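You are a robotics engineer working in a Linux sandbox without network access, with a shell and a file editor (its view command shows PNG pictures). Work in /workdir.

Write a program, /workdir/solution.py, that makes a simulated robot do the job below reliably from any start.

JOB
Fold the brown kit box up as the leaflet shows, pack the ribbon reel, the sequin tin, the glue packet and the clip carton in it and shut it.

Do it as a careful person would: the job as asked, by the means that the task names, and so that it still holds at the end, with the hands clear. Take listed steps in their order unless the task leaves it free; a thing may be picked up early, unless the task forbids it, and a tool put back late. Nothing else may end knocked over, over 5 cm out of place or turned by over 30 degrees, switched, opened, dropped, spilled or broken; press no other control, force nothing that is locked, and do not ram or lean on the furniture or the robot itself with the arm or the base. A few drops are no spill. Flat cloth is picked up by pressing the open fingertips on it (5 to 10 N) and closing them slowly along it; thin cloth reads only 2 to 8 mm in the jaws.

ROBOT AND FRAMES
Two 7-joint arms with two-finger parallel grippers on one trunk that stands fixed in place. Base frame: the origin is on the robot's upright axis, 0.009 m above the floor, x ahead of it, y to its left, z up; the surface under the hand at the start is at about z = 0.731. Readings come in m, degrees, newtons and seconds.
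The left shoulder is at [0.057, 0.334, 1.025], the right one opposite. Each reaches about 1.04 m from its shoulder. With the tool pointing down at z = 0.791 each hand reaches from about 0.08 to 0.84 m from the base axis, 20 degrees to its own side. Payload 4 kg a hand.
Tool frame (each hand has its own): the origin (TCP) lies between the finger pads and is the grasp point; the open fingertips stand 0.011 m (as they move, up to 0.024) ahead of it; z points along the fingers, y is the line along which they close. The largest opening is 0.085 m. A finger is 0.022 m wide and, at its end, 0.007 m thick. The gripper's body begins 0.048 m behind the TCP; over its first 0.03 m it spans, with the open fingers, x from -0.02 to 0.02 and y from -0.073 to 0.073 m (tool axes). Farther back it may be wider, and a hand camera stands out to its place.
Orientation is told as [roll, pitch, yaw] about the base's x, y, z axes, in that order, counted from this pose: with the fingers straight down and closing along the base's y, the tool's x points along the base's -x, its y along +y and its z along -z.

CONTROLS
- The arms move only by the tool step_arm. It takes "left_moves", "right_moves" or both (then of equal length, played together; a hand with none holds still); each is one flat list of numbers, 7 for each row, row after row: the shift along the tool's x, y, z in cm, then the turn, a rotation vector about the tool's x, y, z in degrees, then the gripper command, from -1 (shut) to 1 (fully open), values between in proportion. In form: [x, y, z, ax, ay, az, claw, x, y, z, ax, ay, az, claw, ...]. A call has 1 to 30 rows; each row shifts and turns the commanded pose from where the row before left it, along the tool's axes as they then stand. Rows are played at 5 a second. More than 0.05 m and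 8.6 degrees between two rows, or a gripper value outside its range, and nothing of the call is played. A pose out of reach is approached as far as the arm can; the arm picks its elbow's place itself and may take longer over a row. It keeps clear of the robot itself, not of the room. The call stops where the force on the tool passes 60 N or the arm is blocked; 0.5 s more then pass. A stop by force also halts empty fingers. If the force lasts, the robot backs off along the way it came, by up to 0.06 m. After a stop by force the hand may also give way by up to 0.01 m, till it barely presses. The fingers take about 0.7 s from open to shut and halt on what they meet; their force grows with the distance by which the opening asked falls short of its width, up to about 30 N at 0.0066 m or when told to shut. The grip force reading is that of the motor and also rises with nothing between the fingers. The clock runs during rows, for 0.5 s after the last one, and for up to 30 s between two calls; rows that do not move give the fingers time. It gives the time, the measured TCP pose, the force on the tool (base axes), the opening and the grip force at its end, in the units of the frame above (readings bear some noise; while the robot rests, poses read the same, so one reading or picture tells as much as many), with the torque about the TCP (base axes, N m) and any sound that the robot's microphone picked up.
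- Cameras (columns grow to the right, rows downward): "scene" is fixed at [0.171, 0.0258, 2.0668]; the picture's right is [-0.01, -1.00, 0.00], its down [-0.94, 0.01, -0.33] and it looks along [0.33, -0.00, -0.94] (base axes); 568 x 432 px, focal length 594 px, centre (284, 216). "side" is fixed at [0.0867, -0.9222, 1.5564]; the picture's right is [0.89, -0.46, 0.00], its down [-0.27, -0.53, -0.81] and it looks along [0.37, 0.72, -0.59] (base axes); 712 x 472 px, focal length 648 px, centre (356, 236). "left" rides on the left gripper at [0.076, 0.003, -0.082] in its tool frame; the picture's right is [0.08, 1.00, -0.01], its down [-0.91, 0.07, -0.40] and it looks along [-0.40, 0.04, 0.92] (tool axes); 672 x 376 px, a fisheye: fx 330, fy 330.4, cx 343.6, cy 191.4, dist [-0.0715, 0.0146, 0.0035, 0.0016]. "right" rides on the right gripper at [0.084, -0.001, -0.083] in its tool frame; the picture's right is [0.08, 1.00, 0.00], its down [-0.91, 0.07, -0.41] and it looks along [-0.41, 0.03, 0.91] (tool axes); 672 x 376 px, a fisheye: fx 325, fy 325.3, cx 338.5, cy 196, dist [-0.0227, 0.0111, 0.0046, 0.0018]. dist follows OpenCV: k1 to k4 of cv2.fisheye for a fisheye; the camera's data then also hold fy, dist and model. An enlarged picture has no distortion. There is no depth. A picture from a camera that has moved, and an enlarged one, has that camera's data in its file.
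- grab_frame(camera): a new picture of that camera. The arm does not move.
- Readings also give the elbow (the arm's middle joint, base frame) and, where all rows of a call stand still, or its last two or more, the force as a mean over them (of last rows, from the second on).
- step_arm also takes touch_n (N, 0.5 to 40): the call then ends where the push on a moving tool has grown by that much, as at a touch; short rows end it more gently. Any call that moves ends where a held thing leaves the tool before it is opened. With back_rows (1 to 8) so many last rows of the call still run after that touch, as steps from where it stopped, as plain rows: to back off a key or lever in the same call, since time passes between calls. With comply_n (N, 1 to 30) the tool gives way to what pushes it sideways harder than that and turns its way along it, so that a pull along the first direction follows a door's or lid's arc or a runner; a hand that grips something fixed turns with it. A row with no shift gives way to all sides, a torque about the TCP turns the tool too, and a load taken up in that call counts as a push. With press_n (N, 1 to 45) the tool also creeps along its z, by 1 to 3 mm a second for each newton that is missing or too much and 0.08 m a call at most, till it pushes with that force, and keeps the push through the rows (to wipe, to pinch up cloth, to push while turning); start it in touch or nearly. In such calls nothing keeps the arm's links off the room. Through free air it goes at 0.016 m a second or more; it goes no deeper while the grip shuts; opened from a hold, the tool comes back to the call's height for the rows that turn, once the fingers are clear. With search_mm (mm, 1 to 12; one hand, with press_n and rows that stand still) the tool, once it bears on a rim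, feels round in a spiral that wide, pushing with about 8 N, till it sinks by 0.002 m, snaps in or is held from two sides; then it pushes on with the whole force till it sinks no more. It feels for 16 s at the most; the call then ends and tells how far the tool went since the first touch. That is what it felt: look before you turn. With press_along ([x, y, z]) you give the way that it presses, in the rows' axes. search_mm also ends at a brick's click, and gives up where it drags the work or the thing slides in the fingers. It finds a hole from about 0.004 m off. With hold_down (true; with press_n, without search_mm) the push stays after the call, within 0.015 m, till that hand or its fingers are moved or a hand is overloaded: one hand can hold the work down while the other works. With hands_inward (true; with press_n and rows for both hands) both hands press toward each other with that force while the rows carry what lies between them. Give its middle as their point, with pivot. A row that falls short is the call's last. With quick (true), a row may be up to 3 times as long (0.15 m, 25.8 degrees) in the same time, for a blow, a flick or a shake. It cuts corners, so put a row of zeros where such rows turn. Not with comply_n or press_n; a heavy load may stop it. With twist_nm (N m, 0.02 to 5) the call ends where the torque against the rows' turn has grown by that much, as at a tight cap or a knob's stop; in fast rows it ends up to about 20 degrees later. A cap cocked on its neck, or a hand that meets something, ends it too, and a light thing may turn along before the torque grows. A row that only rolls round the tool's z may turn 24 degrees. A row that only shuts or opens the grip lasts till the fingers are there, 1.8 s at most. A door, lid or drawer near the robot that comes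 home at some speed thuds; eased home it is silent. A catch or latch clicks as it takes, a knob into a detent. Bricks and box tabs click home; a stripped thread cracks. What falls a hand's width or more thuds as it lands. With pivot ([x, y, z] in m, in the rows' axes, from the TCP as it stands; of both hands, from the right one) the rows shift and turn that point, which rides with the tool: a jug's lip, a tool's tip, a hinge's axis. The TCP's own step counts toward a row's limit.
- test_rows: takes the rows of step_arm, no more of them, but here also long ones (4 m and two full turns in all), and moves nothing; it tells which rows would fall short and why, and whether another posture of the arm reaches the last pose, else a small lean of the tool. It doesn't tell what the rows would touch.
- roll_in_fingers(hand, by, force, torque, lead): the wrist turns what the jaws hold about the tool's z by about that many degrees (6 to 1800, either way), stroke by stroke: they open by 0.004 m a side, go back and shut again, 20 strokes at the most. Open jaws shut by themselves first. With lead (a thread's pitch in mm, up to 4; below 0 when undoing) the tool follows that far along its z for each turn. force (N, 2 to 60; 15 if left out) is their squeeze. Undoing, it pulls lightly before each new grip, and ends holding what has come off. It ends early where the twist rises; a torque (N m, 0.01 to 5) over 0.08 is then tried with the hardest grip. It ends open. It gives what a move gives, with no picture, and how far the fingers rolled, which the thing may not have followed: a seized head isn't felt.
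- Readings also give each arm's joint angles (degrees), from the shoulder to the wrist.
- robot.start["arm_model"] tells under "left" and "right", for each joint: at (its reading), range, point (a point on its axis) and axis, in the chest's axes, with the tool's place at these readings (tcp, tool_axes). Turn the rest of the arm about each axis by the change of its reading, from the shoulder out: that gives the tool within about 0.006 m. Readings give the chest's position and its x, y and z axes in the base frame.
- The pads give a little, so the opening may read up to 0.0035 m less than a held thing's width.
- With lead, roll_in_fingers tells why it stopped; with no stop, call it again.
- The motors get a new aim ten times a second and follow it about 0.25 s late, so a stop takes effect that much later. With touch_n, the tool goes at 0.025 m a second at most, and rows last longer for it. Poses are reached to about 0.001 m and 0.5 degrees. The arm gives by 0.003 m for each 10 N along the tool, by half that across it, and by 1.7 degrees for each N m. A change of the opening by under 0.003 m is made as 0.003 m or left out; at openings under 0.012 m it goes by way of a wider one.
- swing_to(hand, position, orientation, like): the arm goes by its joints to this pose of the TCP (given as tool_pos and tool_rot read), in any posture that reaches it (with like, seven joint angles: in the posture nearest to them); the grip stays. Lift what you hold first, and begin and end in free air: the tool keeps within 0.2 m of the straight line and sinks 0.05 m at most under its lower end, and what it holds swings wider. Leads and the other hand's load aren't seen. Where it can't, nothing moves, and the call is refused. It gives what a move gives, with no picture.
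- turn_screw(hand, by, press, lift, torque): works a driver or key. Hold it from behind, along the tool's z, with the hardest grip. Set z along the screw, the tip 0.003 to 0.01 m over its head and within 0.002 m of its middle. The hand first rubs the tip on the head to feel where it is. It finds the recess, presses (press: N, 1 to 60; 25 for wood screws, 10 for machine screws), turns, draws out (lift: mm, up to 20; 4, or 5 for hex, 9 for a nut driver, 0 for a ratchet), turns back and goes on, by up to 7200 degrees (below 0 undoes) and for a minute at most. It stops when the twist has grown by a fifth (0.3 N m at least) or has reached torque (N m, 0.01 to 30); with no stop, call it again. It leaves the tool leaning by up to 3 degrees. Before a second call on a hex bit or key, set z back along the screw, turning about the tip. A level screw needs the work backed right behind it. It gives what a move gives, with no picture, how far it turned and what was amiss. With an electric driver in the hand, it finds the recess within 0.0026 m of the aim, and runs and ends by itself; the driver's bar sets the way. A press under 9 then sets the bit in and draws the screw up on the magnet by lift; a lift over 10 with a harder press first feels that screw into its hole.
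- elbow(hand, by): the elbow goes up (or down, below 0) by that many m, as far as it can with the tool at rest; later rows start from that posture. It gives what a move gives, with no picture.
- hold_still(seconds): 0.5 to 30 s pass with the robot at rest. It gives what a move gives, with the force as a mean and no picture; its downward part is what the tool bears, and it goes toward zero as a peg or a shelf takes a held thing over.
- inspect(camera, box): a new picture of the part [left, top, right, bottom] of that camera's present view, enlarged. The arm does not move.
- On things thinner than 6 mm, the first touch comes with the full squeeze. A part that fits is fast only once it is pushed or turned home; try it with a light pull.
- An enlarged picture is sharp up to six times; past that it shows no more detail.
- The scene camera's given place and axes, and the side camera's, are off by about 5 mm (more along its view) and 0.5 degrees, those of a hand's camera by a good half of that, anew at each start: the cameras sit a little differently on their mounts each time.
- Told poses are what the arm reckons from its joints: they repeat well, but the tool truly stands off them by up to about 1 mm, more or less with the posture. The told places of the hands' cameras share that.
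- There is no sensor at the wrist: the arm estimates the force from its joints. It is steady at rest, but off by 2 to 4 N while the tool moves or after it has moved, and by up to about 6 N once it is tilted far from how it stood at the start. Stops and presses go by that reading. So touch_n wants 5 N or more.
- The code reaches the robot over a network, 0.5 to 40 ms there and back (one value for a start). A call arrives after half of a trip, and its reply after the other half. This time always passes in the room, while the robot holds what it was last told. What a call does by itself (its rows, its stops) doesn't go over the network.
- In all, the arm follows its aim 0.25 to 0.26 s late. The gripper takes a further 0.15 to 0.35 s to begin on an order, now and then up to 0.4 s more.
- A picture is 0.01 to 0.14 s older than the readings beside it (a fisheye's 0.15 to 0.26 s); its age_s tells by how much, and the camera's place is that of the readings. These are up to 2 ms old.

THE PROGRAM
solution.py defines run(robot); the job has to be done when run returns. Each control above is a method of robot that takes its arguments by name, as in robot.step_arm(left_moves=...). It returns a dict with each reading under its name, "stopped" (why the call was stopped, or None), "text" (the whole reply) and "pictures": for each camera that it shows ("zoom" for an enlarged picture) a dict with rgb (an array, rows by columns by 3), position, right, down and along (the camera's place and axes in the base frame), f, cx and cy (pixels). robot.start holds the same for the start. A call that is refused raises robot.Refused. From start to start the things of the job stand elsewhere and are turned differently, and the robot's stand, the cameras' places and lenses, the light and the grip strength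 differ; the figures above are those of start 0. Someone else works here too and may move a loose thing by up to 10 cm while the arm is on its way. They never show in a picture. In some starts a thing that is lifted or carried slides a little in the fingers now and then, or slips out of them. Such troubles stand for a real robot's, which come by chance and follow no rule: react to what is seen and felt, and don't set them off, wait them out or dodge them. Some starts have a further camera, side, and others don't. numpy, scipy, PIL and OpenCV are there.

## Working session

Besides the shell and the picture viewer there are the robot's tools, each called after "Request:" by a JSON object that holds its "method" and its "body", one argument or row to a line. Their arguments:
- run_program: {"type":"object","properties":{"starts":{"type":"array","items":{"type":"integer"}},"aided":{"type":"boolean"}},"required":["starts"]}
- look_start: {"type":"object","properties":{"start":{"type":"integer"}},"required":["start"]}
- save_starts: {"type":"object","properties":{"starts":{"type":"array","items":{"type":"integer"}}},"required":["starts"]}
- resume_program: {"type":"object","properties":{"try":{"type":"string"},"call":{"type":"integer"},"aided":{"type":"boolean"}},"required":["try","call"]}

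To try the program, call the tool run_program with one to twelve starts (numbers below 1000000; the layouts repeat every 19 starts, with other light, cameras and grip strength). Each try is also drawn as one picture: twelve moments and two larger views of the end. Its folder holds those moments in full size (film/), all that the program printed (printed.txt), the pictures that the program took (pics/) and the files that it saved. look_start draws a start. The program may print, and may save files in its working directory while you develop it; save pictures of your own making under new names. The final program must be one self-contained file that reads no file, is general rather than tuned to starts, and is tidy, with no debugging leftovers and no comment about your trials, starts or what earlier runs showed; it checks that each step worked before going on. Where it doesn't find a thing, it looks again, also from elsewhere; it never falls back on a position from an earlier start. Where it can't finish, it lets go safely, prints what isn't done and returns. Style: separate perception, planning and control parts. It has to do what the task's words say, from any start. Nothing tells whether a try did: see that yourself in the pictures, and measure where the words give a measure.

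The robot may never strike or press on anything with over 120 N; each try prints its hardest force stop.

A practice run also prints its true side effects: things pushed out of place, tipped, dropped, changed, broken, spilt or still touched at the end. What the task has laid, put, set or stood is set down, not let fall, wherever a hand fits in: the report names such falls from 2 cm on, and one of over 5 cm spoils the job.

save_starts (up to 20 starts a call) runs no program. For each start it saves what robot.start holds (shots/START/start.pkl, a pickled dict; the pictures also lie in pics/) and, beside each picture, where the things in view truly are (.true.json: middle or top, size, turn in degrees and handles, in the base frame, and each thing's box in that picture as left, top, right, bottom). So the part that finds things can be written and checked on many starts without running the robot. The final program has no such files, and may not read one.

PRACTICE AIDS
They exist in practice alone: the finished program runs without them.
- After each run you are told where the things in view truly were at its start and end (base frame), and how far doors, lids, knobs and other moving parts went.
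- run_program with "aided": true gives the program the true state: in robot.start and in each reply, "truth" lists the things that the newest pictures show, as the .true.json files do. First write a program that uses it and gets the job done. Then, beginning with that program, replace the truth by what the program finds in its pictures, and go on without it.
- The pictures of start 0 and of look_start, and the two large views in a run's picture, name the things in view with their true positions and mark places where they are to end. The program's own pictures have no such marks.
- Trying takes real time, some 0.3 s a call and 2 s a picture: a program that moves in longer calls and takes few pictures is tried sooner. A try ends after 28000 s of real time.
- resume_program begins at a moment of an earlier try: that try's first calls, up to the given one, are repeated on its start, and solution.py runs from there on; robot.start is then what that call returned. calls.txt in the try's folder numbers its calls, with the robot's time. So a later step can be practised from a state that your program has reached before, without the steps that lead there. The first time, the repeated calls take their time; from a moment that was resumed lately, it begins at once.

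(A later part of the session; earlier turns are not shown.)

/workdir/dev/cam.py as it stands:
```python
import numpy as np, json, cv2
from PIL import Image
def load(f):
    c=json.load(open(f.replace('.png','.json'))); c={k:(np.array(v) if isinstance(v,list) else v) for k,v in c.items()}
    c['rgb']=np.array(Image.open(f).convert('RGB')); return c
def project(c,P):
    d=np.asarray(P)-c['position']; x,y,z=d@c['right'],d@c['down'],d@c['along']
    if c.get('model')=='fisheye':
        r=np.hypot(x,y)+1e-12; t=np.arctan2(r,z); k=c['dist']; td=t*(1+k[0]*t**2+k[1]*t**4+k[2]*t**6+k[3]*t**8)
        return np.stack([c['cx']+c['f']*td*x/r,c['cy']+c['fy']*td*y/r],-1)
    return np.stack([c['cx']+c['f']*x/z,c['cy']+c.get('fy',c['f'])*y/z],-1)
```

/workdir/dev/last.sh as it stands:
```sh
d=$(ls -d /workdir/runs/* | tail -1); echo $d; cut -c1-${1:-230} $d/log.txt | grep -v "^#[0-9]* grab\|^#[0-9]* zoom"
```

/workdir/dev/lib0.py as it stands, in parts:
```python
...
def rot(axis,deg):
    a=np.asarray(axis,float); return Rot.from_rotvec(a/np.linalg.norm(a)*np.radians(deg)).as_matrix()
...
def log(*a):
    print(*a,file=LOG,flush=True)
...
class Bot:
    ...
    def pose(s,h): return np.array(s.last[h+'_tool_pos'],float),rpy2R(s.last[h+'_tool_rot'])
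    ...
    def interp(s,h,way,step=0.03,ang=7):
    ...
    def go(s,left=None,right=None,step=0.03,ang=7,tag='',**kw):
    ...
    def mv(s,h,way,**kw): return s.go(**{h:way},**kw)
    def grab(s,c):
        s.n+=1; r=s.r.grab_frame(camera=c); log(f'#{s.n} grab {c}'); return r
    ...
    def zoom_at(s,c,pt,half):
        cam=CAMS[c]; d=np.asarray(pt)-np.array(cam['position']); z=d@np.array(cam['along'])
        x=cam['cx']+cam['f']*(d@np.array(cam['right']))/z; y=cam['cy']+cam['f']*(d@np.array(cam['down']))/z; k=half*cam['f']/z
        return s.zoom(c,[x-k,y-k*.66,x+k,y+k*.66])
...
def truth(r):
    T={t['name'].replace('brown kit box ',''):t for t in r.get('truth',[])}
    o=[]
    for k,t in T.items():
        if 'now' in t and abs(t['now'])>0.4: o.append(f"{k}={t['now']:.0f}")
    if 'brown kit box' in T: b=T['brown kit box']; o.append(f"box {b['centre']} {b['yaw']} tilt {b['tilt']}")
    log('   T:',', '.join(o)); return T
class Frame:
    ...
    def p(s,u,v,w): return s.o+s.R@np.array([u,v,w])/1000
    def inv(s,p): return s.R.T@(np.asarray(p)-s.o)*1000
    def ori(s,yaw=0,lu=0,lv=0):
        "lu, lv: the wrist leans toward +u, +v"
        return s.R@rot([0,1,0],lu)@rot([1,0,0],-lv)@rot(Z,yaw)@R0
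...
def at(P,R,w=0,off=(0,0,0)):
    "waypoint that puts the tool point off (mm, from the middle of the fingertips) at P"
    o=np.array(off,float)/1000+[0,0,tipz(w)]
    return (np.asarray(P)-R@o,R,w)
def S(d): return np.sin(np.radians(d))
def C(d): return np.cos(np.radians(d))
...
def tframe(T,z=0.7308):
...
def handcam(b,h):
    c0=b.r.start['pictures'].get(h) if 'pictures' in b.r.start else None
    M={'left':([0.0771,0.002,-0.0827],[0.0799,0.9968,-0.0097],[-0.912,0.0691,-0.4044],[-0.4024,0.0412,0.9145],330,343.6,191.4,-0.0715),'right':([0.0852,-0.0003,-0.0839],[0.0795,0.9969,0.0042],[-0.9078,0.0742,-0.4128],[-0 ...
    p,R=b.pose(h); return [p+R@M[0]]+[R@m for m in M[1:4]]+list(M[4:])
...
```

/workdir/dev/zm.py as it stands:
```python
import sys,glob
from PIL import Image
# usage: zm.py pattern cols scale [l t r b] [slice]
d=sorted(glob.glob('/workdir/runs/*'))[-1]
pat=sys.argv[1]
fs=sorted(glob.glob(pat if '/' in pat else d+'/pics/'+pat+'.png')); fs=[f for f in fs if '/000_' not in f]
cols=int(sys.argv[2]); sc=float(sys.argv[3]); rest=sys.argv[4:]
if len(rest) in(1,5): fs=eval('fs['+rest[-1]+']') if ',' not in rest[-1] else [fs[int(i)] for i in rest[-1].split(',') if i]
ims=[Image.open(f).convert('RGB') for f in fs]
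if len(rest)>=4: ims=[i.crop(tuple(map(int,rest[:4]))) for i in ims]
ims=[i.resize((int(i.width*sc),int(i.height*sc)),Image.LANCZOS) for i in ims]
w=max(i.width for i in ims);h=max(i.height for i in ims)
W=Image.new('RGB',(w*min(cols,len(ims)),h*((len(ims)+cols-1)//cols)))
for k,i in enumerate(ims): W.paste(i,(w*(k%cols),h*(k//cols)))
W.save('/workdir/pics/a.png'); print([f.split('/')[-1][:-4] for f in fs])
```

Request:
{"method": "run_program", "body": {
  "starts": [0],
  "aided": true
}}

```text
start 0: the program ran to its end; ended at 38 s after 40 calls; force stops 0; side effects: none; picture: runs/013_start0/film.png
truly, at the start (base frame, m): brown kit box middle [0.594, 0.102, 0.732], turned 177.0 degrees; ribbon reel middle [0.512, 0.345, 0.74], turned -66.0 degrees; brown kit box inside top [0.594, 0.1, 0.734], turned 177.0 degrees; sequin tin middle [0.617, 0.333, 0.74], turned -93.0 degrees; glue packet middle [0.485, -0.352, 0.74], turned -113.0 degrees; clip carton middle [0.649, -0.341, 0.739], turned -75.0 degrees; brown kit box lid flap middle [0.58, -0.215, 0.732], turned to 0.0 degrees (shut 90.0, open 0.0); brown kit box right lid wing middle [0.489, -0.113, 0.732], turned to 0.0 degrees (shut 90.0, open 0.0); brown kit box lid middle [0.585, -0.114, 0.732], turned to 0.0 degrees (shut 90.0, open 0.0); brown kit box right front ear middle [0.494, 0.219, 0.732], turned to -0.0 degrees (shut 90.0, open 0.0); brown kit box left lid wing middle [0.68, -0.121, 0.732], turned to 0.0 degrees (shut 90.0, open 0.0); brown kit box right back ear middle [0.484, -0.003, 0.732], turned to 0.0 degrees (shut 90.0, open 0.0); brown kit box inner wall middle [0.602, 0.267, 0.732], turned to 0.0 degrees (shut 90.0, open 0.0); brown kit box wall top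 middle [0.6, 0.24, 0.732], turned to -0.0 degrees (shut 90.0, open 0.0); brown kit box back wall middle [0.589, -0.009, 0.732], turned to -0.0 degrees (shut 90.0, open 0.0); brown kit box front wall middle [0.599, 0.213, 0.732], turned to -0.0 degrees (shut 90.0, open 0.0)
truly, at the end (base frame, m): brown kit box middle [0.6, 0.103, 0.732], turned 177.0 degrees; ribbon reel middle [0.512, 0.345, 0.74], turned -66.0 degrees; brown kit box inside top [0.6, 0.101, 0.734], turned 177.0 degrees; sequin tin middle [0.617, 0.333, 0.74], turned -93.0 degrees; glue packet middle [0.485, -0.352, 0.74], turned -113.0 degrees; clip carton middle [0.649, -0.341, 0.739], turned -75.0 degrees; brown kit box lid middle [0.591, -0.113, 0.732], turned to 0.0 degrees (shut 90.0, open 0.0); brown kit box lid flap middle [0.586, -0.213, 0.739], turned to 21.4 degrees (shut 90.0, open 0.0); brown kit box back wall middle [0.595, -0.008, 0.732], turned to -0.0 degrees (shut 90.0, open 0.0); brown kit box right lid wing middle [0.495, -0.112, 0.732], turned to 0.1 degrees (shut 90.0, open 0.0); brown kit box left lid wing middle [0.686, -0.12, 0.732], turned to 0.1 degrees (shut 90.0, open 0.0); brown kit box right back ear middle [0.49, -0.003, 0.732], turned to 0.0 degrees (shut 90.0, open 0.0); brown kit box left back ear middle [0.701, -0.012, 0.732], turned to 0.1 degrees (shut 90.0, open 0.0); brown kit box right side middle [0.495, 0.108, 0.732], turned to 0.1 degrees (shut 90.0, open 0.0); brown kit box left side middle [0.706, 0.098, 0.732], turned to 0.0 degrees (shut 90.0, open 0.0); box leaflet middle [0.876, -0.021, 0.863], turned -98.0 degrees
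truly, parts that move: brown kit box lid flap turns from 90 (shut) to 0 (open) degrees: 0 at the start, 0 to 51.2 on the way, 21.4 at the end; brown kit box right lid wing turns from 90 (shut) to 0 (open) degrees: 0 at the start, 0 to 0.1 on the way, 0.1 at the end; brown kit box lid turns from 90 (shut) to 0 (open) degrees: 0 at the start, 0 to 0 on the way, 0 at the end; brown kit box right front ear turns from 90 (shut) to 0 (open) degrees: -0 at the start, -0 to -0 on the way, 0 at the end; brown kit box left lid wing turns from 90 (shut) to 0 (open) degrees: 0 at the start, 0 to 0.1 on the way, 0.1 at the end; brown kit box right back ear turns from 90 (shut) to 0 (open) degrees: 0 at the start, 0 to 0 on the way, 0 at the end; brown kit box inner wall turns from 90 (shut) to 0 (open) degrees: 0 at the start, 0 to 0 on the way, -0 at the end; brown kit box wall top turns from 90 (shut) to 0 (open) degrees: -0 at the start, -0 to -0 on the way, -0 at the end
```

```bash
cd /workdir; sh dev/last.sh
```

```text
/workdir/runs/013_start0
#1  | l z=0.7636 e=0.0,-0.4,0.0 F=0.7,1.3,-1.3 | r z=0.7611 e=-0.3,0.6,0.3 F=-0.4,-0.2,0.2 
#2  | r z=0.7544 e=-0.5,0.2,4.6 F=-0.9,0.8,0.7  the force on the tool changed
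z0 -0.40000000000004476
#3  | l z=0.7546 e=0.5,-0.3,17.0 F=-6.7,6.2,25.8 
#4  | l z=0.7546 e=0.5,-0.3,17.0 F=-6.4,6.2,25.9 | r z=0.7544 e=-0.8,0.3,0.5 F=-2.6,1.0,1.8 
#5  | l z=0.7547 e=2.0,-0.6,17.1 F=-4.5,5.3,24.4 | r z=0.7543 e=-5.0,0.7,0.4 F=-10.1,1.8,3.9 
#6  | l z=0.7547 e=4.0,-0.5,17.1 F=-0.6,4.3,22.1 | r z=0.7545 e=-8.4,1.1,0.6 F=-13.0,-0.7,4.2 
#7  | l z=0.7547 e=6.8,-0.1,17.1 F=2.9,3.7,21.4 | r z=0.7545 e=-10.2,1.7,0.6 F=-16.0,-0.8,4.5 
   T: box [0.603, 0.102, 0.732] 177.0 tilt 0
#9  | l z=0.7547 e=7.3,-0.2,17.1 F=3.5,3.4,21.7 | r z=0.7563 e=-9.8,1.2,-3.0 F=-13.2,1.2,-0.5 
   T: right side=2, box [0.603, 0.102, 0.732] 177.0 tilt 0
#11  | l z=0.7548 e=7.3,-0.3,17.2 F=3.7,3.3,21.5 | r z=0.7607 e=-10.0,1.0,-3.5 F=-14.5,0.0,-2.1 
   T: right side=7, box [0.603, 0.102, 0.732] 177.0 tilt 0
#13  | l z=0.7548 e=7.6,-0.3,17.2 F=3.9,3.3,21.4 | r z=0.7745 e=0.1,-0.7,0.1 F=-1.6,0.5,-0.1 
   T: box [0.604, 0.101, 0.732] 177.0 tilt 0
#15  | l z=0.7548 e=7.6,-0.3,17.2 F=3.9,3.3,21.3 | r z=0.7908 e=-0.5,-0.2,0.2 F=-1.2,0.3,-1.8 
   T: box [0.604, 0.101, 0.732] 177.0 tilt 0
#17  | r z=0.7961 e=-0.7,-0.1,0.1 F=0.1,0.2,-1.1 
   T: box [0.604, 0.101, 0.732] 177.0 tilt 0
#19  | l z=0.8382 e=-0.3,0.3,0.6 F=1.2,1.3,-2.4 | r z=0.8558 e=0.4,-0.5,-0.2 F=-1.6,1.3,-0.9 
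   T: box [0.599, 0.102, 0.732] 177.0 tilt 0
   frame [0.5992, 0.1015, -2.5283]
#21  | l z=0.7643 e=-0.1,0.8,0.7 F=1.0,1.0,-2.2 | r z=0.7593 e=-1.0,-0.2,-1.5 F=0.8,0.8,-1.1 
#22  | r z=0.7541 e=-0.4,0.0,4.3 F=-0.1,2.1,1.6  the force on the tool changed
z0 -0.7000000000000135
#23  | l z=0.7548 e=0.9,0.1,17.2 F=-6.1,9.1,25.5 
#24  | l z=0.7548 e=0.9,0.1,17.2 F=-6.0,9.2,25.8 | r z=0.7543 e=-1.2,-1.0,0.7 F=-1.4,-1.3,0.9 
#25  | l z=0.7548 e=0.9,-0.0,17.2 F=-6.0,9.2,25.8 | r z=0.7542 e=-1.1,-6.1,0.6 F=-2.8,-7.8,3.2 
#26  | l z=0.7548 e=0.9,-0.0,17.2 F=-5.9,9.4,25.7 | r z=0.7543 e=-1.5,-11.3,0.7 F=-3.9,-13.4,4.2 
#27  | l z=0.7548 e=1.7,1.1,17.2 F=-5.4,10.1,25.3 | r z=0.7544 e=-0.5,-15.7,0.8 F=-3.3,-18.5,3.5 
   T: box [0.6, 0.102, 0.732] 178.0 tilt 0
#29  | l z=0.7548 e=2.1,1.5,17.2 F=-5.2,10.7,25.4 | r z=0.7569 e=0.0,-15.0,-1.2 F=-2.5,-18.1,-0.7 
   T: lid flap=3, box [0.601, 0.103, 0.732] 178.0 tilt 0
#31  | l z=0.7548 e=2.1,1.6,17.2 F=-5.2,10.7,25.3 | r z=0.7612 e=0.1,-15.2,-0.9 F=-1.8,-17.9,-0.7 
   T: lid flap=10, box [0.601, 0.103, 0.732] 178.0 tilt 0
#33  | l z=0.7548 e=2.1,1.6,17.2 F=-4.9,10.6,25.1 | r z=0.7719 e=0.1,-14.1,1.5 F=-3.0,-19.7,4.9 
   T: lid flap=27, box [0.601, 0.103, 0.732] 178.0 tilt 0
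#35  | l z=0.7548 e=2.1,1.6,17.2 F=-5.0,10.5,25.2 | r z=0.7855 e=0.5,-5.1,1.9 F=0.9,-6.9,3.5 
   T: lid flap=51, box [0.601, 0.103, 0.732] 178.0 tilt 0
#37  | r z=0.7900 e=-0.5,-0.0,0.7 F=-0.6,2.8,-0.9 
   T: lid flap=21, box [0.601, 0.103, 0.732] 178.0 tilt 0
#39  | l z=0.8375 e=0.0,0.3,-0.1 F=1.2,1.5,-3.7 | r z=0.8489 e=-0.1,-0.1,-0.4 F=-1.3,-0.1,-0.5 
   T: lid flap=21, box [0.6, 0.103, 0.732] 177.0 tilt 0
   frame [0.6004, 0.1026, -2.5386]
```

```bash
cd /workdir; cat > dev/e2.py <<'E'
def run(robot):
    b=Bot(robot); F=Frame(0.6004,0.1026,0.7305,-2.54)
    for name,H,n,L,hold,half in (('flap',(0,-296.7),(0,1),38.5,(0,-190),7),):
        RL=F.ori(lv=30); RR=F.ori()
        H=np.array(H);n=np.array(n)
        def pt(s,z): return at(F.p(*(H+n*(s-half)),z),RR)
        def arc(th,r=30): return pt(-r*C(th)-1.5*S(th),r*S(th)-1.5*C(th)+1.5)
        b.go(left=[at(F.p(*hold,80),RL),at(F.p(*hold,12),RL)],right=[pt(-45,80),pt(-45,8)])
        b.go(left=[at(F.p(*hold,-10),RL)],step=.005)
        b.go(right=[pt(-L*C(t),L*S(t)-6) for t in(22,30,40,50,60,70,80)])
        for top,dwell in ((90,0),(90,0),(90,20),(120,0),(150,0),(150,20),(175,0),(175,0)):
            b.go(right=[arc(t) for t in np.linspace(80,top,8)])
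            if dwell: robot.hold_still(seconds=dwell)
            truth(b.grab('right'))
            b.go(right=[arc(t) for t in np.linspace(top,90,8)]+[pt(-45,30)],step=0.01)
            truth(b.grab('right'))
            if dwell or top==175: robot.hold_still(seconds=30); truth(b.grab('right'))
            b.go(right=[pt(-45,20),pt(-20,22)])
E
cat dev/lib0.py dev/e2.py > solution.py
```

```text
(no output)
```

Request:
{"method": "resume_program", "body": {
  "try": "runs/013_start0",
  "call": 40,
  "aided": true
}}

```text
start 0: the program ran to its end; ended at 257 s after 53 calls; force stops 0; side effects: kit box lid is still touched; picture: runs/014_start0/film.png
truly, at the start (base frame, m): brown kit box middle [0.594, 0.102, 0.732], turned 177.0 degrees; ribbon reel middle [0.512, 0.345, 0.74], turned -66.0 degrees; brown kit box inside top [0.594, 0.1, 0.734], turned 177.0 degrees; sequin tin middle [0.617, 0.333, 0.74], turned -93.0 degrees; glue packet middle [0.485, -0.352, 0.74], turned -113.0 degrees; clip carton middle [0.649, -0.341, 0.739], turned -75.0 degrees; brown kit box lid flap middle [0.58, -0.215, 0.732], turned to 0.0 degrees (shut 90.0, open 0.0); brown kit box right lid wing middle [0.489, -0.113, 0.732], turned to 0.0 degrees (shut 90.0, open 0.0); brown kit box lid middle [0.585, -0.114, 0.732], turned to 0.0 degrees (shut 90.0, open 0.0); brown kit box right front ear middle [0.494, 0.219, 0.732], turned to -0.0 degrees (shut 90.0, open 0.0); brown kit box left lid wing middle [0.68, -0.121, 0.732], turned to 0.0 degrees (shut 90.0, open 0.0); brown kit box right back ear middle [0.484, -0.003, 0.732], turned to 0.0 degrees (shut 90.0, open 0.0); brown kit box inner wall middle [0.602, 0.267, 0.732], turned to 0.0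 degrees (shut 90.0, open 0.0); brown kit box wall top middle [0.6, 0.24, 0.732], turned to -0.0 degrees (shut 90.0, open 0.0); brown kit box back wall middle [0.589, -0.009, 0.732], turned to -0.0 degrees (shut 90.0, open 0.0); brown kit box front wall middle [0.599, 0.213, 0.732], turned to -0.0 degrees (shut 90.0, open 0.0)
truly, at the end (base frame, m): brown kit box middle [0.601, 0.102, 0.732], turned 178.0 degrees; ribbon reel middle [0.512, 0.345, 0.74], turned -66.0 degrees; brown kit box inside top [0.601, 0.1, 0.734], turned 178.0 degrees; sequin tin middle [0.617, 0.333, 0.74], turned -93.0 degrees; glue packet middle [0.485, -0.352, 0.74], turned -113.0 degrees; clip carton middle [0.649, -0.341, 0.739], turned -75.0 degrees; brown kit box lid flap middle [0.589, -0.194, 0.752], turned to 95.3 degrees (shut 90.0, open 0.0); brown kit box lid middle [0.592, -0.114, 0.732], turned to 0.0 degrees (shut 90.0, open 0.0); brown kit box back wall middle [0.597, -0.009, 0.732], turned to -0.0 degrees (shut 90.0, open 0.0); brown kit box right lid wing middle [0.496, -0.113, 0.732], turned to 0.1 degrees (shut 90.0, open 0.0); brown kit box left lid wing middle [0.687, -0.121, 0.732], turned to 0.1 degrees (shut 90.0, open 0.0); brown kit box right back ear middle [0.491, -0.004, 0.732], turned to 0.0 degrees (shut 90.0, open 0.0); brown kit box left back ear middle [0.702, -0.013, 0.732], turned to 0.0 degrees (shut 90.0, open 0.0); brown kit box right side middle [0.496, 0.107, 0.732], turned to 0.1 degrees (shut 90.0, open 0.0); brown kit box left side middle [0.707, 0.097, 0.732], turned to 0.0 degrees (shut 90.0, open 0.0); box leaflet middle [0.876, -0.021, 0.863], turned -98.0 degrees
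truly, parts that move: brown kit box lid flap turns from 90 (shut) to 0 (open) degrees: 0 at the start, 0 to 172 on the way, 95.3 at the end; brown kit box right lid wing turns from 90 (shut) to 0 (open) degrees: 0 at the start, 0 to 0.1 on the way, 0.1 at the end; brown kit box lid turns from 90 (shut) to 0 (open) degrees: 0 at the start, 0 to 0 on the way, 0 at the end; brown kit box right front ear turns from 90 (shut) to 0 (open) degrees: -0 at the start, -0 to -0 on the way, 0 at the end; brown kit box left lid wing turns from 90 (shut) to 0 (open) degrees: 0 at the start, 0 to 0.1 on the way, 0.1 at the end; brown kit box right back ear turns from 90 (shut) to 0 (open) degrees: 0 at the start, 0 to 0 on the way, 0 at the end; brown kit box inner wall turns from 90 (shut) to 0 (open) degrees: 0 at the start, 0 to 0 on the way, -0 at the end; brown kit box wall top turns from 90 (shut) to 0 (open) degrees: -0 at the start, -0 to -0 on the way, -0 at the end
```

```bash
cd /workdir; sh dev/last.sh 90
```

```text
/workdir/runs/014_start0
#1  | l z=0.7632 e=-0.1,-0.1,-0.1 F=0.9,0.8,-1.6 | r z=0.7621 e=-0.5,0.2,-0.4 F=0.6,1.2,0.
#2  | l z=0.7550 e=0.2,-0.8,13.7 F=-3.5,5.1,18.8 
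#3  | r z=0.7894 e=0.2,-2.9,3.0 F=-2.3,-4.3,4.3 
#4  | r z=0.7899 e=0.1,-2.3,3.9 F=-1.8,-2.9,6.7 
   T: lid flap=86, box [0.601, 0.102, 0.732] 178.0 tilt 0
#6  | r z=0.7847 e=-0.7,-0.2,0.2 F=-0.3,0.8,-1.1 
   T: lid flap=46, box [0.601, 0.102, 0.732] 178.0 tilt 0
#8  | r z=0.7808 e=1.2,-4.2,4.3 F=-0.1,-4.1,6.4 
#9  | r z=0.7866 e=-0.7,-1.4,0.6 F=0.2,-3.2,-0.7 
   T: lid flap=96, box [0.601, 0.102, 0.732] 178.0 tilt 0
#11  | r z=0.7844 e=-0.4,-0.8,-0.1 F=0.1,0.9,-0.7 
   T: lid flap=53, box [0.601, 0.102, 0.732] 178.0 tilt 0
#13  | r z=0.7764 e=-0.9,-0.6,-0.1 F=0.1,-1.5,-0.1 
#14  | r z=0.7865 e=-0.7,-0.9,0.5 F=0.1,-2.4,-0.3 
   T: lid flap=96, box [0.601, 0.102, 0.732] 178.0 tilt 0
#16  | r z=0.7855 e=-0.9,-0.7,1.0 F=-0.4,1.3,-1.8 
   T: lid flap=56, box [0.601, 0.102, 0.732] 178.0 tilt 0
   T: lid flap=56, box [0.601, 0.102, 0.732] 178.0 tilt 0
#19  | r z=0.7762 e=-0.8,-1.4,-0.3 F=-0.1,0.0,-0.5 
#20  | r z=0.7829 e=-0.2,-1.8,0.2 F=-0.6,-2.4,0.1 
   T: lid flap=119, box [0.601, 0.102, 0.732] 178.0 tilt 0
#22  | r z=0.7846 e=-0.4,-0.7,0.1 F=-0.3,0.8,-0.2 
   T: lid flap=62, box [0.601, 0.102, 0.732] 178.0 tilt 0
#24  | r z=0.7757 e=0.1,-1.8,-0.8 F=-0.9,-0.8,-0.2 
#25  | r z=0.7734 e=0.0,-1.2,1.1 F=-0.4,-2.2,1.9 
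   T: lid flap=145, box [0.601, 0.102, 0.732] 178.0 tilt 0
#27  | r z=0.7847 e=-0.1,-1.0,0.2 F=-0.5,1.0,0.1 
   T: lid flap=74, box [0.601, 0.102, 0.732] 178.0 tilt 0
#29  | r z=0.7763 e=-0.3,-2.2,-0.2 F=-0.3,-1.0,0.2 
#30  | r z=0.7732 e=-0.3,-1.6,0.9 F=-0.4,-1.5,2.7 
   T: lid flap=144, box [0.601, 0.102, 0.732] 178.0 tilt 0
#32  | r z=0.7839 e=-0.4,-1.4,-0.6 F=0.0,1.0,0.8 
   T: lid flap=86, box [0.601, 0.102, 0.732] 178.0 tilt 0
   T: lid flap=86, box [0.601, 0.102, 0.732] 178.0 tilt 0
#35  | r z=0.7760 e=-0.1,-1.7,-0.5 F=0.0,-0.3,0.9 
#36  | r z=0.7606 e=-0.3,-0.2,0.5 F=0.6,1.4,3.3 
   T: lid flap=172, box [0.601, 0.102, 0.732] 178.0 tilt 0
#38  | r z=0.7843 e=-0.5,-1.1,-0.2 F=-1.0,1.1,-1.4 
   T: lid flap=92, box [0.601, 0.102, 0.732] 178.0 tilt 0
   T: lid flap=92, box [0.601, 0.102, 0.732] 178.0 tilt 0
#41  | r z=0.7763 e=-0.6,-1.2,-0.2 F=-1.7,0.6,0.4 
#42  | r z=0.7609 e=-0.5,-0.7,0.8 F=0.6,0.2,3.8 
   T: lid flap=172, box [0.601, 0.102, 0.732] 178.0 tilt 0
#44  | r z=0.7847 e=-0.4,-1.1,0.2 F=-1.4,0.9,-0.3 
   T: lid flap=95, box [0.601, 0.102, 0.732] 178.0 tilt 0
   T: lid flap=95, box [0.601, 0.102, 0.732] 178.0 tilt 0
#47  | r z=0.7756 e=0.1,-1.2,-0.9 F=0.0,-1.1,-0.5 
```

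```bash
cd /workdir; cat > dev/top.py <<'E'
import sys,pickle,glob; sys.path.insert(0,'dev')
from cam import *
res=0.0035
x=np.arange(0.95,0.1,-res); y=np.arange(0.65,-0.6,-res)
tiles=[]
for s in range(19):
    d=pickle.load(open(f'shots/{s}/start.pkl','rb')); T={t['name']:t for t in json.load(open(f'shots/{s}/pics/000_scene.true.json'))['things']}
    z=T['brown kit box']['foot_top_z'][0]
    P=np.stack(np.broadcast_arrays(x[:,None],y[None,:],z),-1)
    c=d['pictures']['scene']; m=project(c,P).astype(np.float32)
    im=cv2.remap(c['rgb'],m[...,0],m[...,1],cv2.INTER_LINEAR)
    for xx in(0.3,0.5,0.7): im[int((0.95-xx)/res),::4]=(255,0,0)
    im[::4,int(0.65/res)]=(255,0,0)
    cv2.putText(im,str(s),(5,235),0,0.8,(255,255,0),2); tiles.append(im)
    print(s,z,np.round(c['position'],2),round(c['f']),'side' in d['pictures'],np.round(d['left_tool_pos'],2),np.round(d['right_tool_pos'],2),np.round(d['left_joint angles']).astype(int),np.round(d['right_joint angles']).astype(int),d['chest position'][2])
tiles.append(tiles[0]*0)
Image.fromarray(np.vstack([np.hstack(tiles[i*5:i*5+5]) for i in range(4)])).save('pics/a.png')
E
python3 dev/top.py | tr -s ' '
```

```text
0 0.731 [0.17 0.03 2.07] 594 True [0.46 0.28 1.01] [ 0.51 -0.2 0.97] [-40 34 -75 93 33 79 140] [-14 33 -50 87 26 72 141] 1.0247
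1 0.733 [ 0.13 -0.05 1.74] 497 True [0.48 0.25 1.02] [ 0.45 -0.11 1.06] [-20 23 -44 89 16 75 154] [ 7 22 -34 80 12 81 139] 1.0248
2 0.748 [ 0.25 -0.11 1.77] 408 True [0.54 0.43 1.03] [ 0.53 -0.14 1. ] [ 26 38 73 78 -36 89 -137] [ 0 34 -39 76 21 78 141] 1.0246
3 0.736 [ 0.18 -0.07 1.76] 501 True [0.49 0.23 1.06] [ 0.48 -0.25 1.01] [-27 36 -75 79 35 90 136] [-33 37 -75 89 36 81 136] 1.0247
4 0.73 [0.14 0.1 1.72] 514 True [0.54 0.54 0.97] [ 0.46 -0.06 0.97] [ -2 36 37 77 -22 74 -140] [ 21 29 -21 85 11 68 136] 1.0247
5 0.731 [0.53 0.13 2.16] 496 True [0.49 0.23 1.02] [ 0.52 -0.16 1.04] [-20 30 -54 85 24 77 145] [ -5 31 -43 74 21 82 143] 1.0248
6 0.74 [0.12 0.08 2.09] 594 True [0.46 0.3 1.05] [ 0.52 -0.14 1.03] [-40 24 -65 90 22 80 153] [ 1 31 -36 74 18 80 144] 1.0248
7 0.741 [ 0.05 -0. 2.1 ] 594 True [0.48 0.25 0.99] [ 0.44 -0.13 1.05] [-13 23 -34 93 13 68 157] [ 1 22 -39 84 14 79 140] 1.0249
8 0.739 [ 0.76 -0.13 1.78] 438 True [0.49 0.23 1. ] [ 0.52 -0.16 0.99] [-22 30 -56 88 26 76 144] [ -8 34 -48 80 25 76 139] 1.0246
9 0.735 [ 0.21 -0.02 1.73] 518 True [0.54 0.29 0.98] [ 0.44 -0.14 1.05] [-25 36 -50 83 28 74 152] [ -1 20 -39 86 12 79 142] 1.0248
10 0.734 [ 0.09 -0.05 1.74] 482 True [0.51 0.19 0.97] [ 0.51 -0.2 1.03] [ -7 32 -40 86 21 70 144] [-17 33 -58 79 28 82 140] 1.0248
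11 0.735 [ 0.71 -0.11 2.17] 520 True [0.47 0.28 1.08] [ 0.52 -0.14 1.03] [-14 16 -28 84 8 82 165] [ 1 32 -38 72 19 82 143] 1.0248
12 0.731 [ 0.24 -0.05 1.73] 464 True [0.49 0.23 0.99] [ 0.51 -0.19 0.98] [-27 36 -67 90 34 77 136] [-13 33 -49 86 26 73 141] 1.0248
13 0.746 [0.45 0.02 2.16] 594 True [0.37 0.04 1.03] [ 0.45 -0.36 1.07] [ 44 18 2 88 -1 74 138] [ 49 23 78 91 -22 85 -149] 1.0247
14 0.733 [0.73 0.06 1.77] 594 True [0.51 0.2 0.98] [ 0.52 -0.3 1.03] [-15 34 -52 86 27 74 140] [-34 39 -72 80 37 87 144] 1.0248
15 0.735 [ 0.68 -0.25 2.11] 594 True [0.51 0.19 1.03] [ 0.49 -0.23 1.02] [ -8 28 -41 80 18 79 147] [-25 34 -65 85 30 81 139] 1.0248
16 0.736 [ 0.6 -0.14 1.81] 368 True [0.54 0.32 1.01] [ 0.51 -0.18 1.04] [-28 32 -49 81 24 77 159] [ -7 29 -41 77 19 81 146] 1.0248
17 0.742 [ 0.19 -0.21 1.73] 489 True [0.44 0.13 1.06] [ 0.49 -0.24 1.04] [ 3 20 -34 84 11 80 142] [-27 31 -64 84 28 82 142] 1.0248
18 0.742 [0.17 0.13 1.78] 499 True [0.49 0.23 0.98] [ 0.5 -0.34 0.98] [-21 33 -56 90 28 72 141] [-42 39 -72 91 38 78 146] 1.0249
```

View /workdir/pics/a.png

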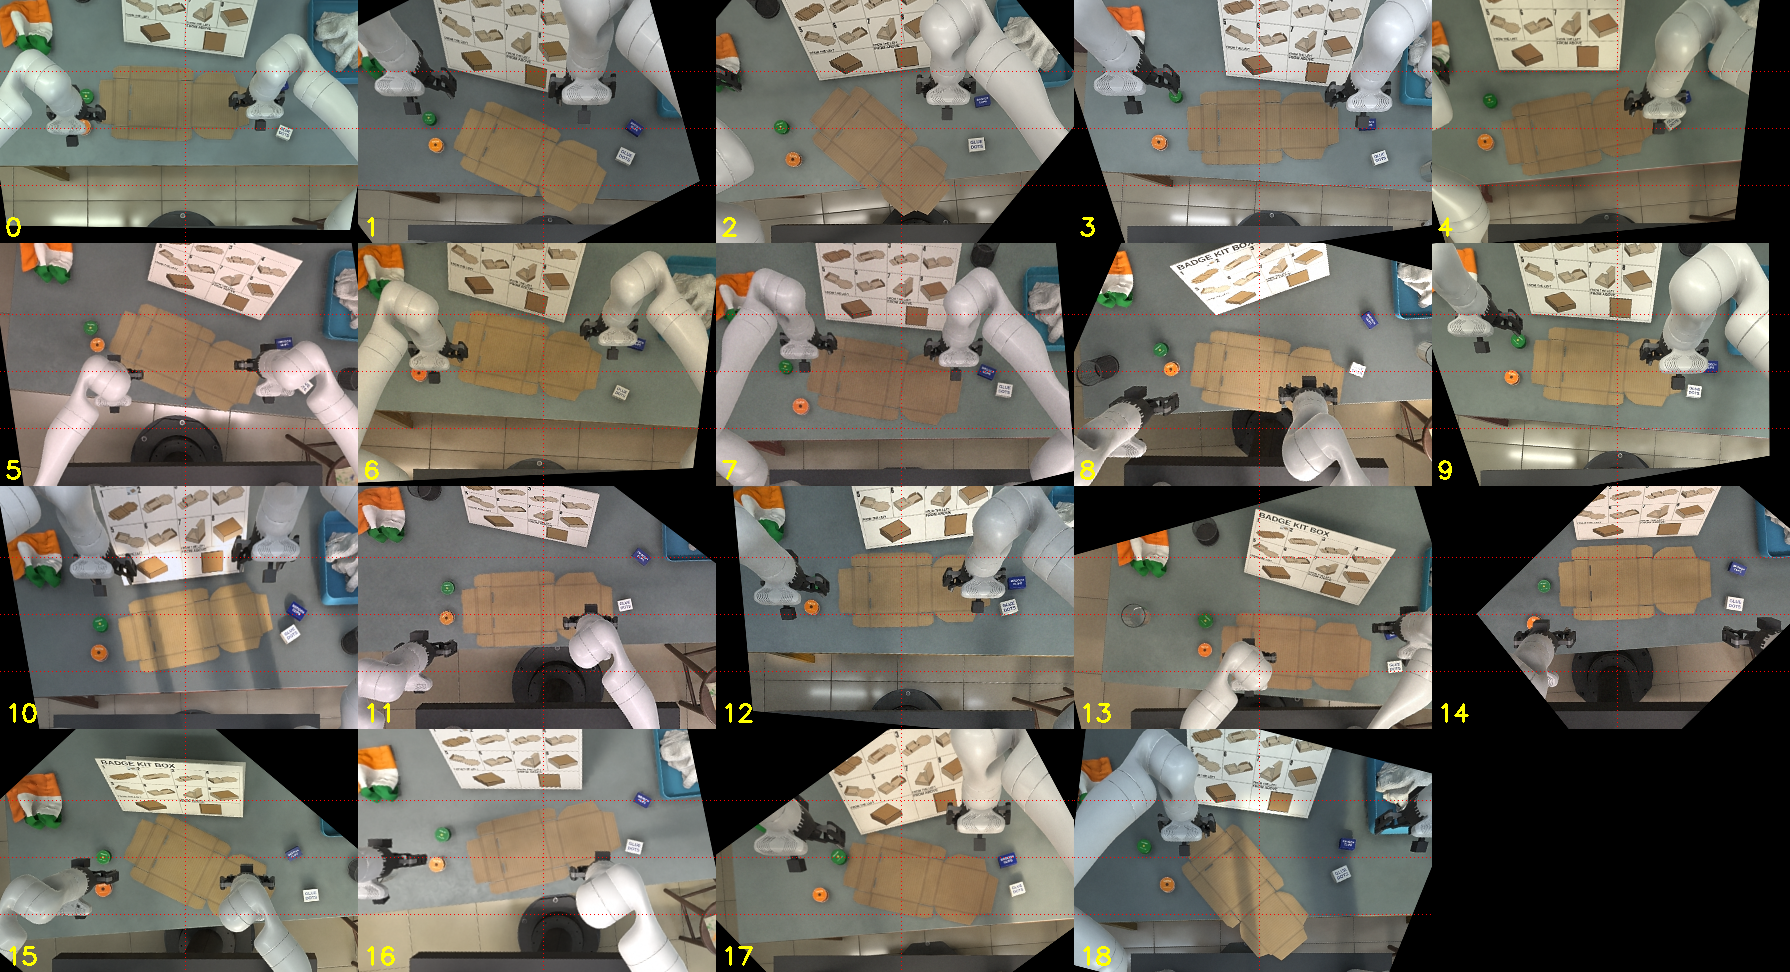

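```bash
cd /workdir
cat > dev/ops.py <<'E'
def arcpts(a,b,step): return np.linspace(a,b,int(np.ceil(abs(b-a)/step))+1)
def other(h): return 'left' if h=='right' else 'right'
def hold(b,F,h,uv,R,force=30):
    b.mv(h,[at(F.p(*uv,3),R),at(F.p(*uv,3-force/1.9),R)],step=.008,tag='hold')
def crease(b,F,h,RR,H,n,L,spot,RH,top,dwell,pre=17):
    H=np.array(H,float);n=np.array(n,float); o=other(h)
    def pt(s,z): return at(F.p(*(H+n*(s-7)),z),RR)
    b.go(**{o:[at(F.p(*spot,75),RH),at(F.p(*spot,10),RH)],h:[pt(-L-5,75),pt(-L-5,4)]},step=.045,ang=8.5)
    b.mv(h,[pt(-L-5,-4)],touch_n=5,step=.002)
    z0=F.inv(b.pose(h)[0])[2]-24; log('z0',z0)
    hold(b,F,o,spot,RH)
    b.go(**{h:[pt(-L,z0-.5),pt(-L+pre,z0-.5),pt(-L+pre,z0-.5)],o:[(None,)]},step=.006,tag='preload')
    def lift(t):
        return pt(-L*C(t)-1.5*S(t)+np.interp(t,[0,15,25,40,60],[pre,pre,11,7,4]),z0+L*S(t)-np.interp(t,[15,40],[0,4]))
    def over(t):
        r=np.interp(t,[90,120],[L-6,L-12])
        return pt(-r*C(t)-1.5*S(t)+3*S(t),z0+r*S(t)-1.5*C(t)+1.5+1.0*C(t))
    b.go(**{h:[lift(t) for t in(3,6,10,15,20,26,33,40,50,60)],o:[(None,)]},tag='lift')
    b.mv(h,[lift(t) for t in(70,80,90)]+[over(t) for t in arcpts(100,top,11)],tag='over')
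    if dwell: b.r.hold_still(seconds=dwell); b.n+=1
    truth(b.grab(h))
    b.mv(h,[over(t) for t in arcpts(top,95,16)]+[pt(-15,L-4),pt(-15,80)])
    b.mv(o,[at(F.p(*spot,5),RH),at(F.p(*spot,80),RH)])
    return tframe(truth(b.grab(h)))
FOOT=np.array([(11,7),(7.5,13),(-7.5,13),(-11,7),(-11,-7),(-7.5,-13),(7.5,-13),(11,-7)])
def ear(b,F,h,RR,su,sv,spot,RH,top,dwell):
    o=other(h); H=np.array([81.5*su,82.5*sv]); A=np.array([0,sv]); B=np.array([-su,0])
    foot=FOOT@(F.R.T@RR)[:2,:2].T
    def pt(e,z=13,gap=0,r=36):
        d=A*C(e)+B*S(e); n=-A*S(e)+B*C(e)
        return at(F.p(*(H+r*d-(1.5+gap+(foot@n).max())*n),z),RR)
    b.go(**{o:[at(F.p(*spot,75),RH),at(F.p(*spot,10),RH)],h:[pt(0,75,14),pt(0,13,14)]},step=.045,ang=8.5)
    hold(b,F,o,spot,RH,15)
    b.mv(h,[pt(e) for e in arcpts(0,top,12)],tag='ear')
    if dwell: b.r.hold_still(seconds=dwell); b.n+=1
    truth(b.grab(h))
    b.mv(h,[pt(e) for e in arcpts(top,65,18)]+[pt(65,80)])
    b.mv(o,[at(F.p(*spot,5),RH),at(F.p(*spot,80),RH)])
    return tframe(truth(b.grab(h)))
E
cat > dev/e2.py <<'E'
def run(robot):
    b=Bot(robot); F=Frame(0.4944,0.1054,0.7308,-0.27)
    b.go(right=[(None,F.ori(yaw=-180))],ang=22,left=[(None,F.ori(yaw=90)@rot(Z,0))]) if False else None
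    RH=F.ori(yaw=-180,lv=-30)
    F=crease(b,F,'left',F.ori(yaw=90),(-81.5,15),(1,0),47.3,(45,-25),RH,175,10)
    F=crease(b,F,'left',F.ori(yaw=90),(81.5,15),(-1,0),47.3,(-35,-25),RH,175,0)
    F=ear(b,F,'left',F.ori(yaw=90),1,1,(-25,-55),RH,160,0)
    F=ear(b,F,'left',F.ori(yaw=90),-1,1,(25,-55),RH,170,0)
    b.zoom_at('side',F.p(0,0,20),0.2)
E
cat dev/lib0.py dev/ops.py dev/e2.py > solution.py; cat runs/011_start0/calls.txt | head -8
```

```text
1 6.5 s step_arm
2 8.3 s step_arm
3 11.8 s step_arm
4 12.9 s step_arm
5 15.9 s step_arm
6 17.8 s step_arm
7 17.8 s grab_frame
8 19.6 s step_arm
```

Request:
{"method": "resume_program", "body": {
  "try": "runs/011_start0",
  "call": 7,
  "aided": true
}}

```text
start 0: the program ran to its end; ended at 81 s after 36 calls; force stops 0; side effects: none; picture: runs/015_start0/film.png
truly, at the start (base frame, m): brown kit box middle [0.594, 0.102, 0.732], turned 177.0 degrees; ribbon reel middle [0.512, 0.345, 0.74], turned -66.0 degrees; brown kit box inside top [0.594, 0.1, 0.734], turned 177.0 degrees; sequin tin middle [0.617, 0.333, 0.74], turned -93.0 degrees; glue packet middle [0.485, -0.352, 0.74], turned -113.0 degrees; clip carton middle [0.649, -0.341, 0.739], turned -75.0 degrees; brown kit box lid flap middle [0.58, -0.215, 0.732], turned to 0.0 degrees (shut 90.0, open 0.0); brown kit box right lid wing middle [0.489, -0.113, 0.732], turned to 0.0 degrees (shut 90.0, open 0.0); brown kit box lid middle [0.585, -0.114, 0.732], turned to 0.0 degrees (shut 90.0, open 0.0); brown kit box right front ear middle [0.494, 0.219, 0.732], turned to -0.0 degrees (shut 90.0, open 0.0); brown kit box left lid wing middle [0.68, -0.121, 0.732], turned to 0.0 degrees (shut 90.0, open 0.0); brown kit box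 right back ear middle [0.484, -0.003, 0.732], turned to 0.0 degrees (shut 90.0, open 0.0); brown kit box inner wall middle [0.602, 0.267, 0.732], turned to 0.0 degrees (shut 90.0, open 0.0); brown kit box wall top middle [0.6, 0.24, 0.732], turned to -0.0 degrees (shut 90.0, open 0.0); brown kit box back wall middle [0.589, -0.009, 0.732], turned to -0.0 degrees (shut 90.0, open 0.0); brown kit box front wall middle [0.599, 0.213, 0.732], turned to -0.0 degrees (shut 90.0, open 0.0)
truly, at the end (base frame, m): brown kit box middle [0.501, 0.11, 0.732], turned -180.0 degrees; ribbon reel middle [0.512, 0.345, 0.74], turned -66.0 degrees; brown kit box inside top [0.501, 0.108, 0.734], turned -180.0 degrees; sequin tin middle [0.617, 0.333, 0.74], turned -93.0 degrees; glue packet middle [0.485, -0.352, 0.74], turned -113.0 degrees; clip carton middle [0.649, -0.341, 0.739], turned -75.0 degrees; brown kit box back wall middle [0.501, -0.001, 0.732], turned to -0.0 degrees (shut 90.0, open 0.0); brown kit box right front ear middle [0.395, 0.221, 0.733], turned to 0.1 degrees (shut 90.0, open 0.0); brown kit box front wall middle [0.5, 0.22, 0.732], turned to 0.1 degrees (shut 90.0, open 0.0); brown kit box wall top middle [0.5, 0.248, 0.732], turned to -0.0 degrees (shut 90.0, open 0.0); brown kit box inner wall middle [0.5, 0.275, 0.732], turned to -0.0 degrees (shut 90.0, open 0.0); brown kit box left back ear middle [0.607, 0.0, 0.735], turned to 0.0 degrees (shut 90.0, open 0.0); brown kit box left side middle [0.606, 0.11, 0.735], turned to 6.9 degrees (shut 90.0, open 0.0); brown kit box right side middle [0.395, 0.109, 0.733], turned to 1.9 degrees (shut 90.0, open 0.0); brown kit box right back ear middle [0.396, -0.001, 0.733], turned to 0.2 degrees (shut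 90.0, open 0.0); brown kit box lid middle [0.502, -0.107, 0.732], turned to -0.0 degrees (shut 90.0, open 0.0)
truly, parts that move: brown kit box lid flap turns from 90 (shut) to 0 (open) degrees: 0 at the start, 0 to 0 on the way, 0 at the end; brown kit box right lid wing turns from 90 (shut) to 0 (open) degrees: 0 at the start, 0 to 0 on the way, 0 at the end; brown kit box lid turns from 90 (shut) to 0 (open) degrees: 0 at the start, -0.2 to 0 on the way, -0 at the end; brown kit box right front ear turns from 90 (shut) to 0 (open) degrees: -0 at the start, -0 to 0.2 on the way, 0.1 at the end; brown kit box left lid wing turns from 90 (shut) to 0 (open) degrees: 0 at the start, 0 to 0 on the way, 0 at the end; brown kit box right back ear turns from 90 (shut) to 0 (open) degrees: 0 at the start, 0 to 0.2 on the way, 0.2 at the end; brown kit box inner wall turns from 90 (shut) to 0 (open) degrees: 0 at the start, 0 to 0 on the way, -0 at the end; brown kit box wall top turns from 90 (shut) to 0 (open) degrees: -0 at the start, -0 to -0 on the way, -0 at the end
```

```bash
cd /workdir; sh dev/last.sh
```

```text
/workdir/runs/015_start0
#1  | l z=0.7576 e=-0.3,0.2,-1.2 F=2.6,-0.9,0.0 | r z=0.7619 e=1.1,0.5,0.3 F=-0.9,0.2,-2.0 
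#2  | l z=0.7499 e=-0.4,-0.4,-0.9 F=2.6,-1.1,1.1 
z0 -4.899999999999995
#3 hold | r z=0.7543 e=1.4,0.6,15.5 F=-6.0,-6.0,25.7 
#4 preload | l z=0.7520 e=-3.6,0.7,2.6 F=-6.3,0.8,7.8 | r z=0.7544 e=9.0,0.5,15.6 F=2.2,-2.2,21.9 
#5 lift | l z=0.7873 e=0.3,0.2,0.4 F=1.9,-0.1,-1.2 | r z=0.7544 e=9.1,0.5,15.6 F=1.1,-2.0,22.5 
#6 over | l z=0.7575 e=-0.9,0.6,2.5 F=-0.9,1.2,7.9 
   T: right side=2, left side=1, box [0.506, 0.107, 0.732] 179.0 tilt 0
#9  | l z=0.8346 e=-0.2,0.1,-0.2 F=1.6,0.4,-1.1 
#10  | r z=0.8319 e=0.7,-0.1,0.3 F=-0.2,1.0,-1.9 
   T: right side=2, left side=1, box [0.502, 0.106, 0.732] 179.0 tilt 0
   frame [0.5016, 0.1064, -1.0461]
#12  | l z=0.7588 e=0.1,0.1,0.0 F=1.4,0.1,-0.4 | r z=0.7623 e=0.5,0.6,0.7 F=-1.4,1.3,-0.1 
#13  | l z=0.7549 e=-0.0,0.9,4.1 F=1.2,0.0,0.6 the force on the tool changed 
z0 0.10000000000000853
#14 hold | r z=0.7542 e=-0.2,0.6,15.4 F=-6.3,-5.5,29.2 
#15 preload | l z=0.7596 e=11.7,4.1,5.2 F=20.2,1.6,-1.5 | r z=0.7541 e=-1.4,1.7,15.3 F=-8.1,-5.1,29.6 
#16 lift | l z=0.7923 e=-0.6,0.3,0.4 F=2.1,-0.4,-2.4 | r z=0.7541 e=-1.6,1.9,15.3 F=-7.8,-4.7,29.1 
#17 over | l z=0.7597 e=-0.1,0.0,-0.3 F=2.6,-0.3,0.4 
   T: left side=7, right side=2, box [0.499, 0.109, 0.732] -180.0 tilt 0
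#19  | l z=0.8347 e=0.1,0.3,-0.1 F=0.9,-1.1,-2.1 
#20  | r z=0.8322 e=-0.5,-0.3,0.6 F=-1.4,0.2,-0.6 
   T: left side=7, right side=2, box [0.499, 0.108, 0.732] -180.0 tilt 0
   frame [0.4994, 0.1084, 0.2689]
#22  | l z=0.7671 e=0.1,-0.1,-0.7 F=2.2,-0.3,0.2 | r z=0.7620 e=-0.7,-0.2,0.4 F=-1.9,0.4,0.5 
#23 hold | r z=0.7546 e=-0.3,0.3,7.9 F=-5.1,-2.2,15.1 
#24 ear | l z=0.7664 e=-1.0,-0.1,-1.4 F=0.2,0.5,-0.4 
   T: left side=7, right side=2, box [0.5, 0.109, 0.732] -180.0 tilt 0
#26  | l z=0.8343 e=-0.2,0.7,-0.5 F=2.8,-2.1,-0.6 
#27  | r z=0.8326 e=0.1,-0.7,1.0 F=0.9,1.3,-1.2 
   T: right side=2, left side=7, box [0.5, 0.109, 0.732] -180.0 tilt 0
   frame [0.5003, 0.1094, 0.3888]
#29  | l z=0.7668 e=-0.5,0.7,-1.0 F=2.5,-0.3,0.9 | r z=0.7619 e=-0.5,0.2,0.3 F=-0.7,0.8,0.1 
#30 hold | r z=0.7551 e=-0.1,0.3,8.4 F=-4.0,-1.7,13.6 
#31 ear | l z=0.7673 e=-0.1,-0.1,-0.5 F=2.1,0.5,-0.2 
   T: right side=2, left side=7, box [0.501, 0.11, 0.732] -180.0 tilt 0
#33  | l z=0.8348 e=0.4,0.6,0.0 F=1.6,-0.4,-1.2 
#34  | r z=0.8323 e=-0.2,-0.3,0.7 F=-0.8,1.1,-1.0 
   T: left side=7, right side=2, box [0.501, 0.11, 0.732] -180.0 tilt 0
   frame [0.5007, 0.1095, 0.3885]
```

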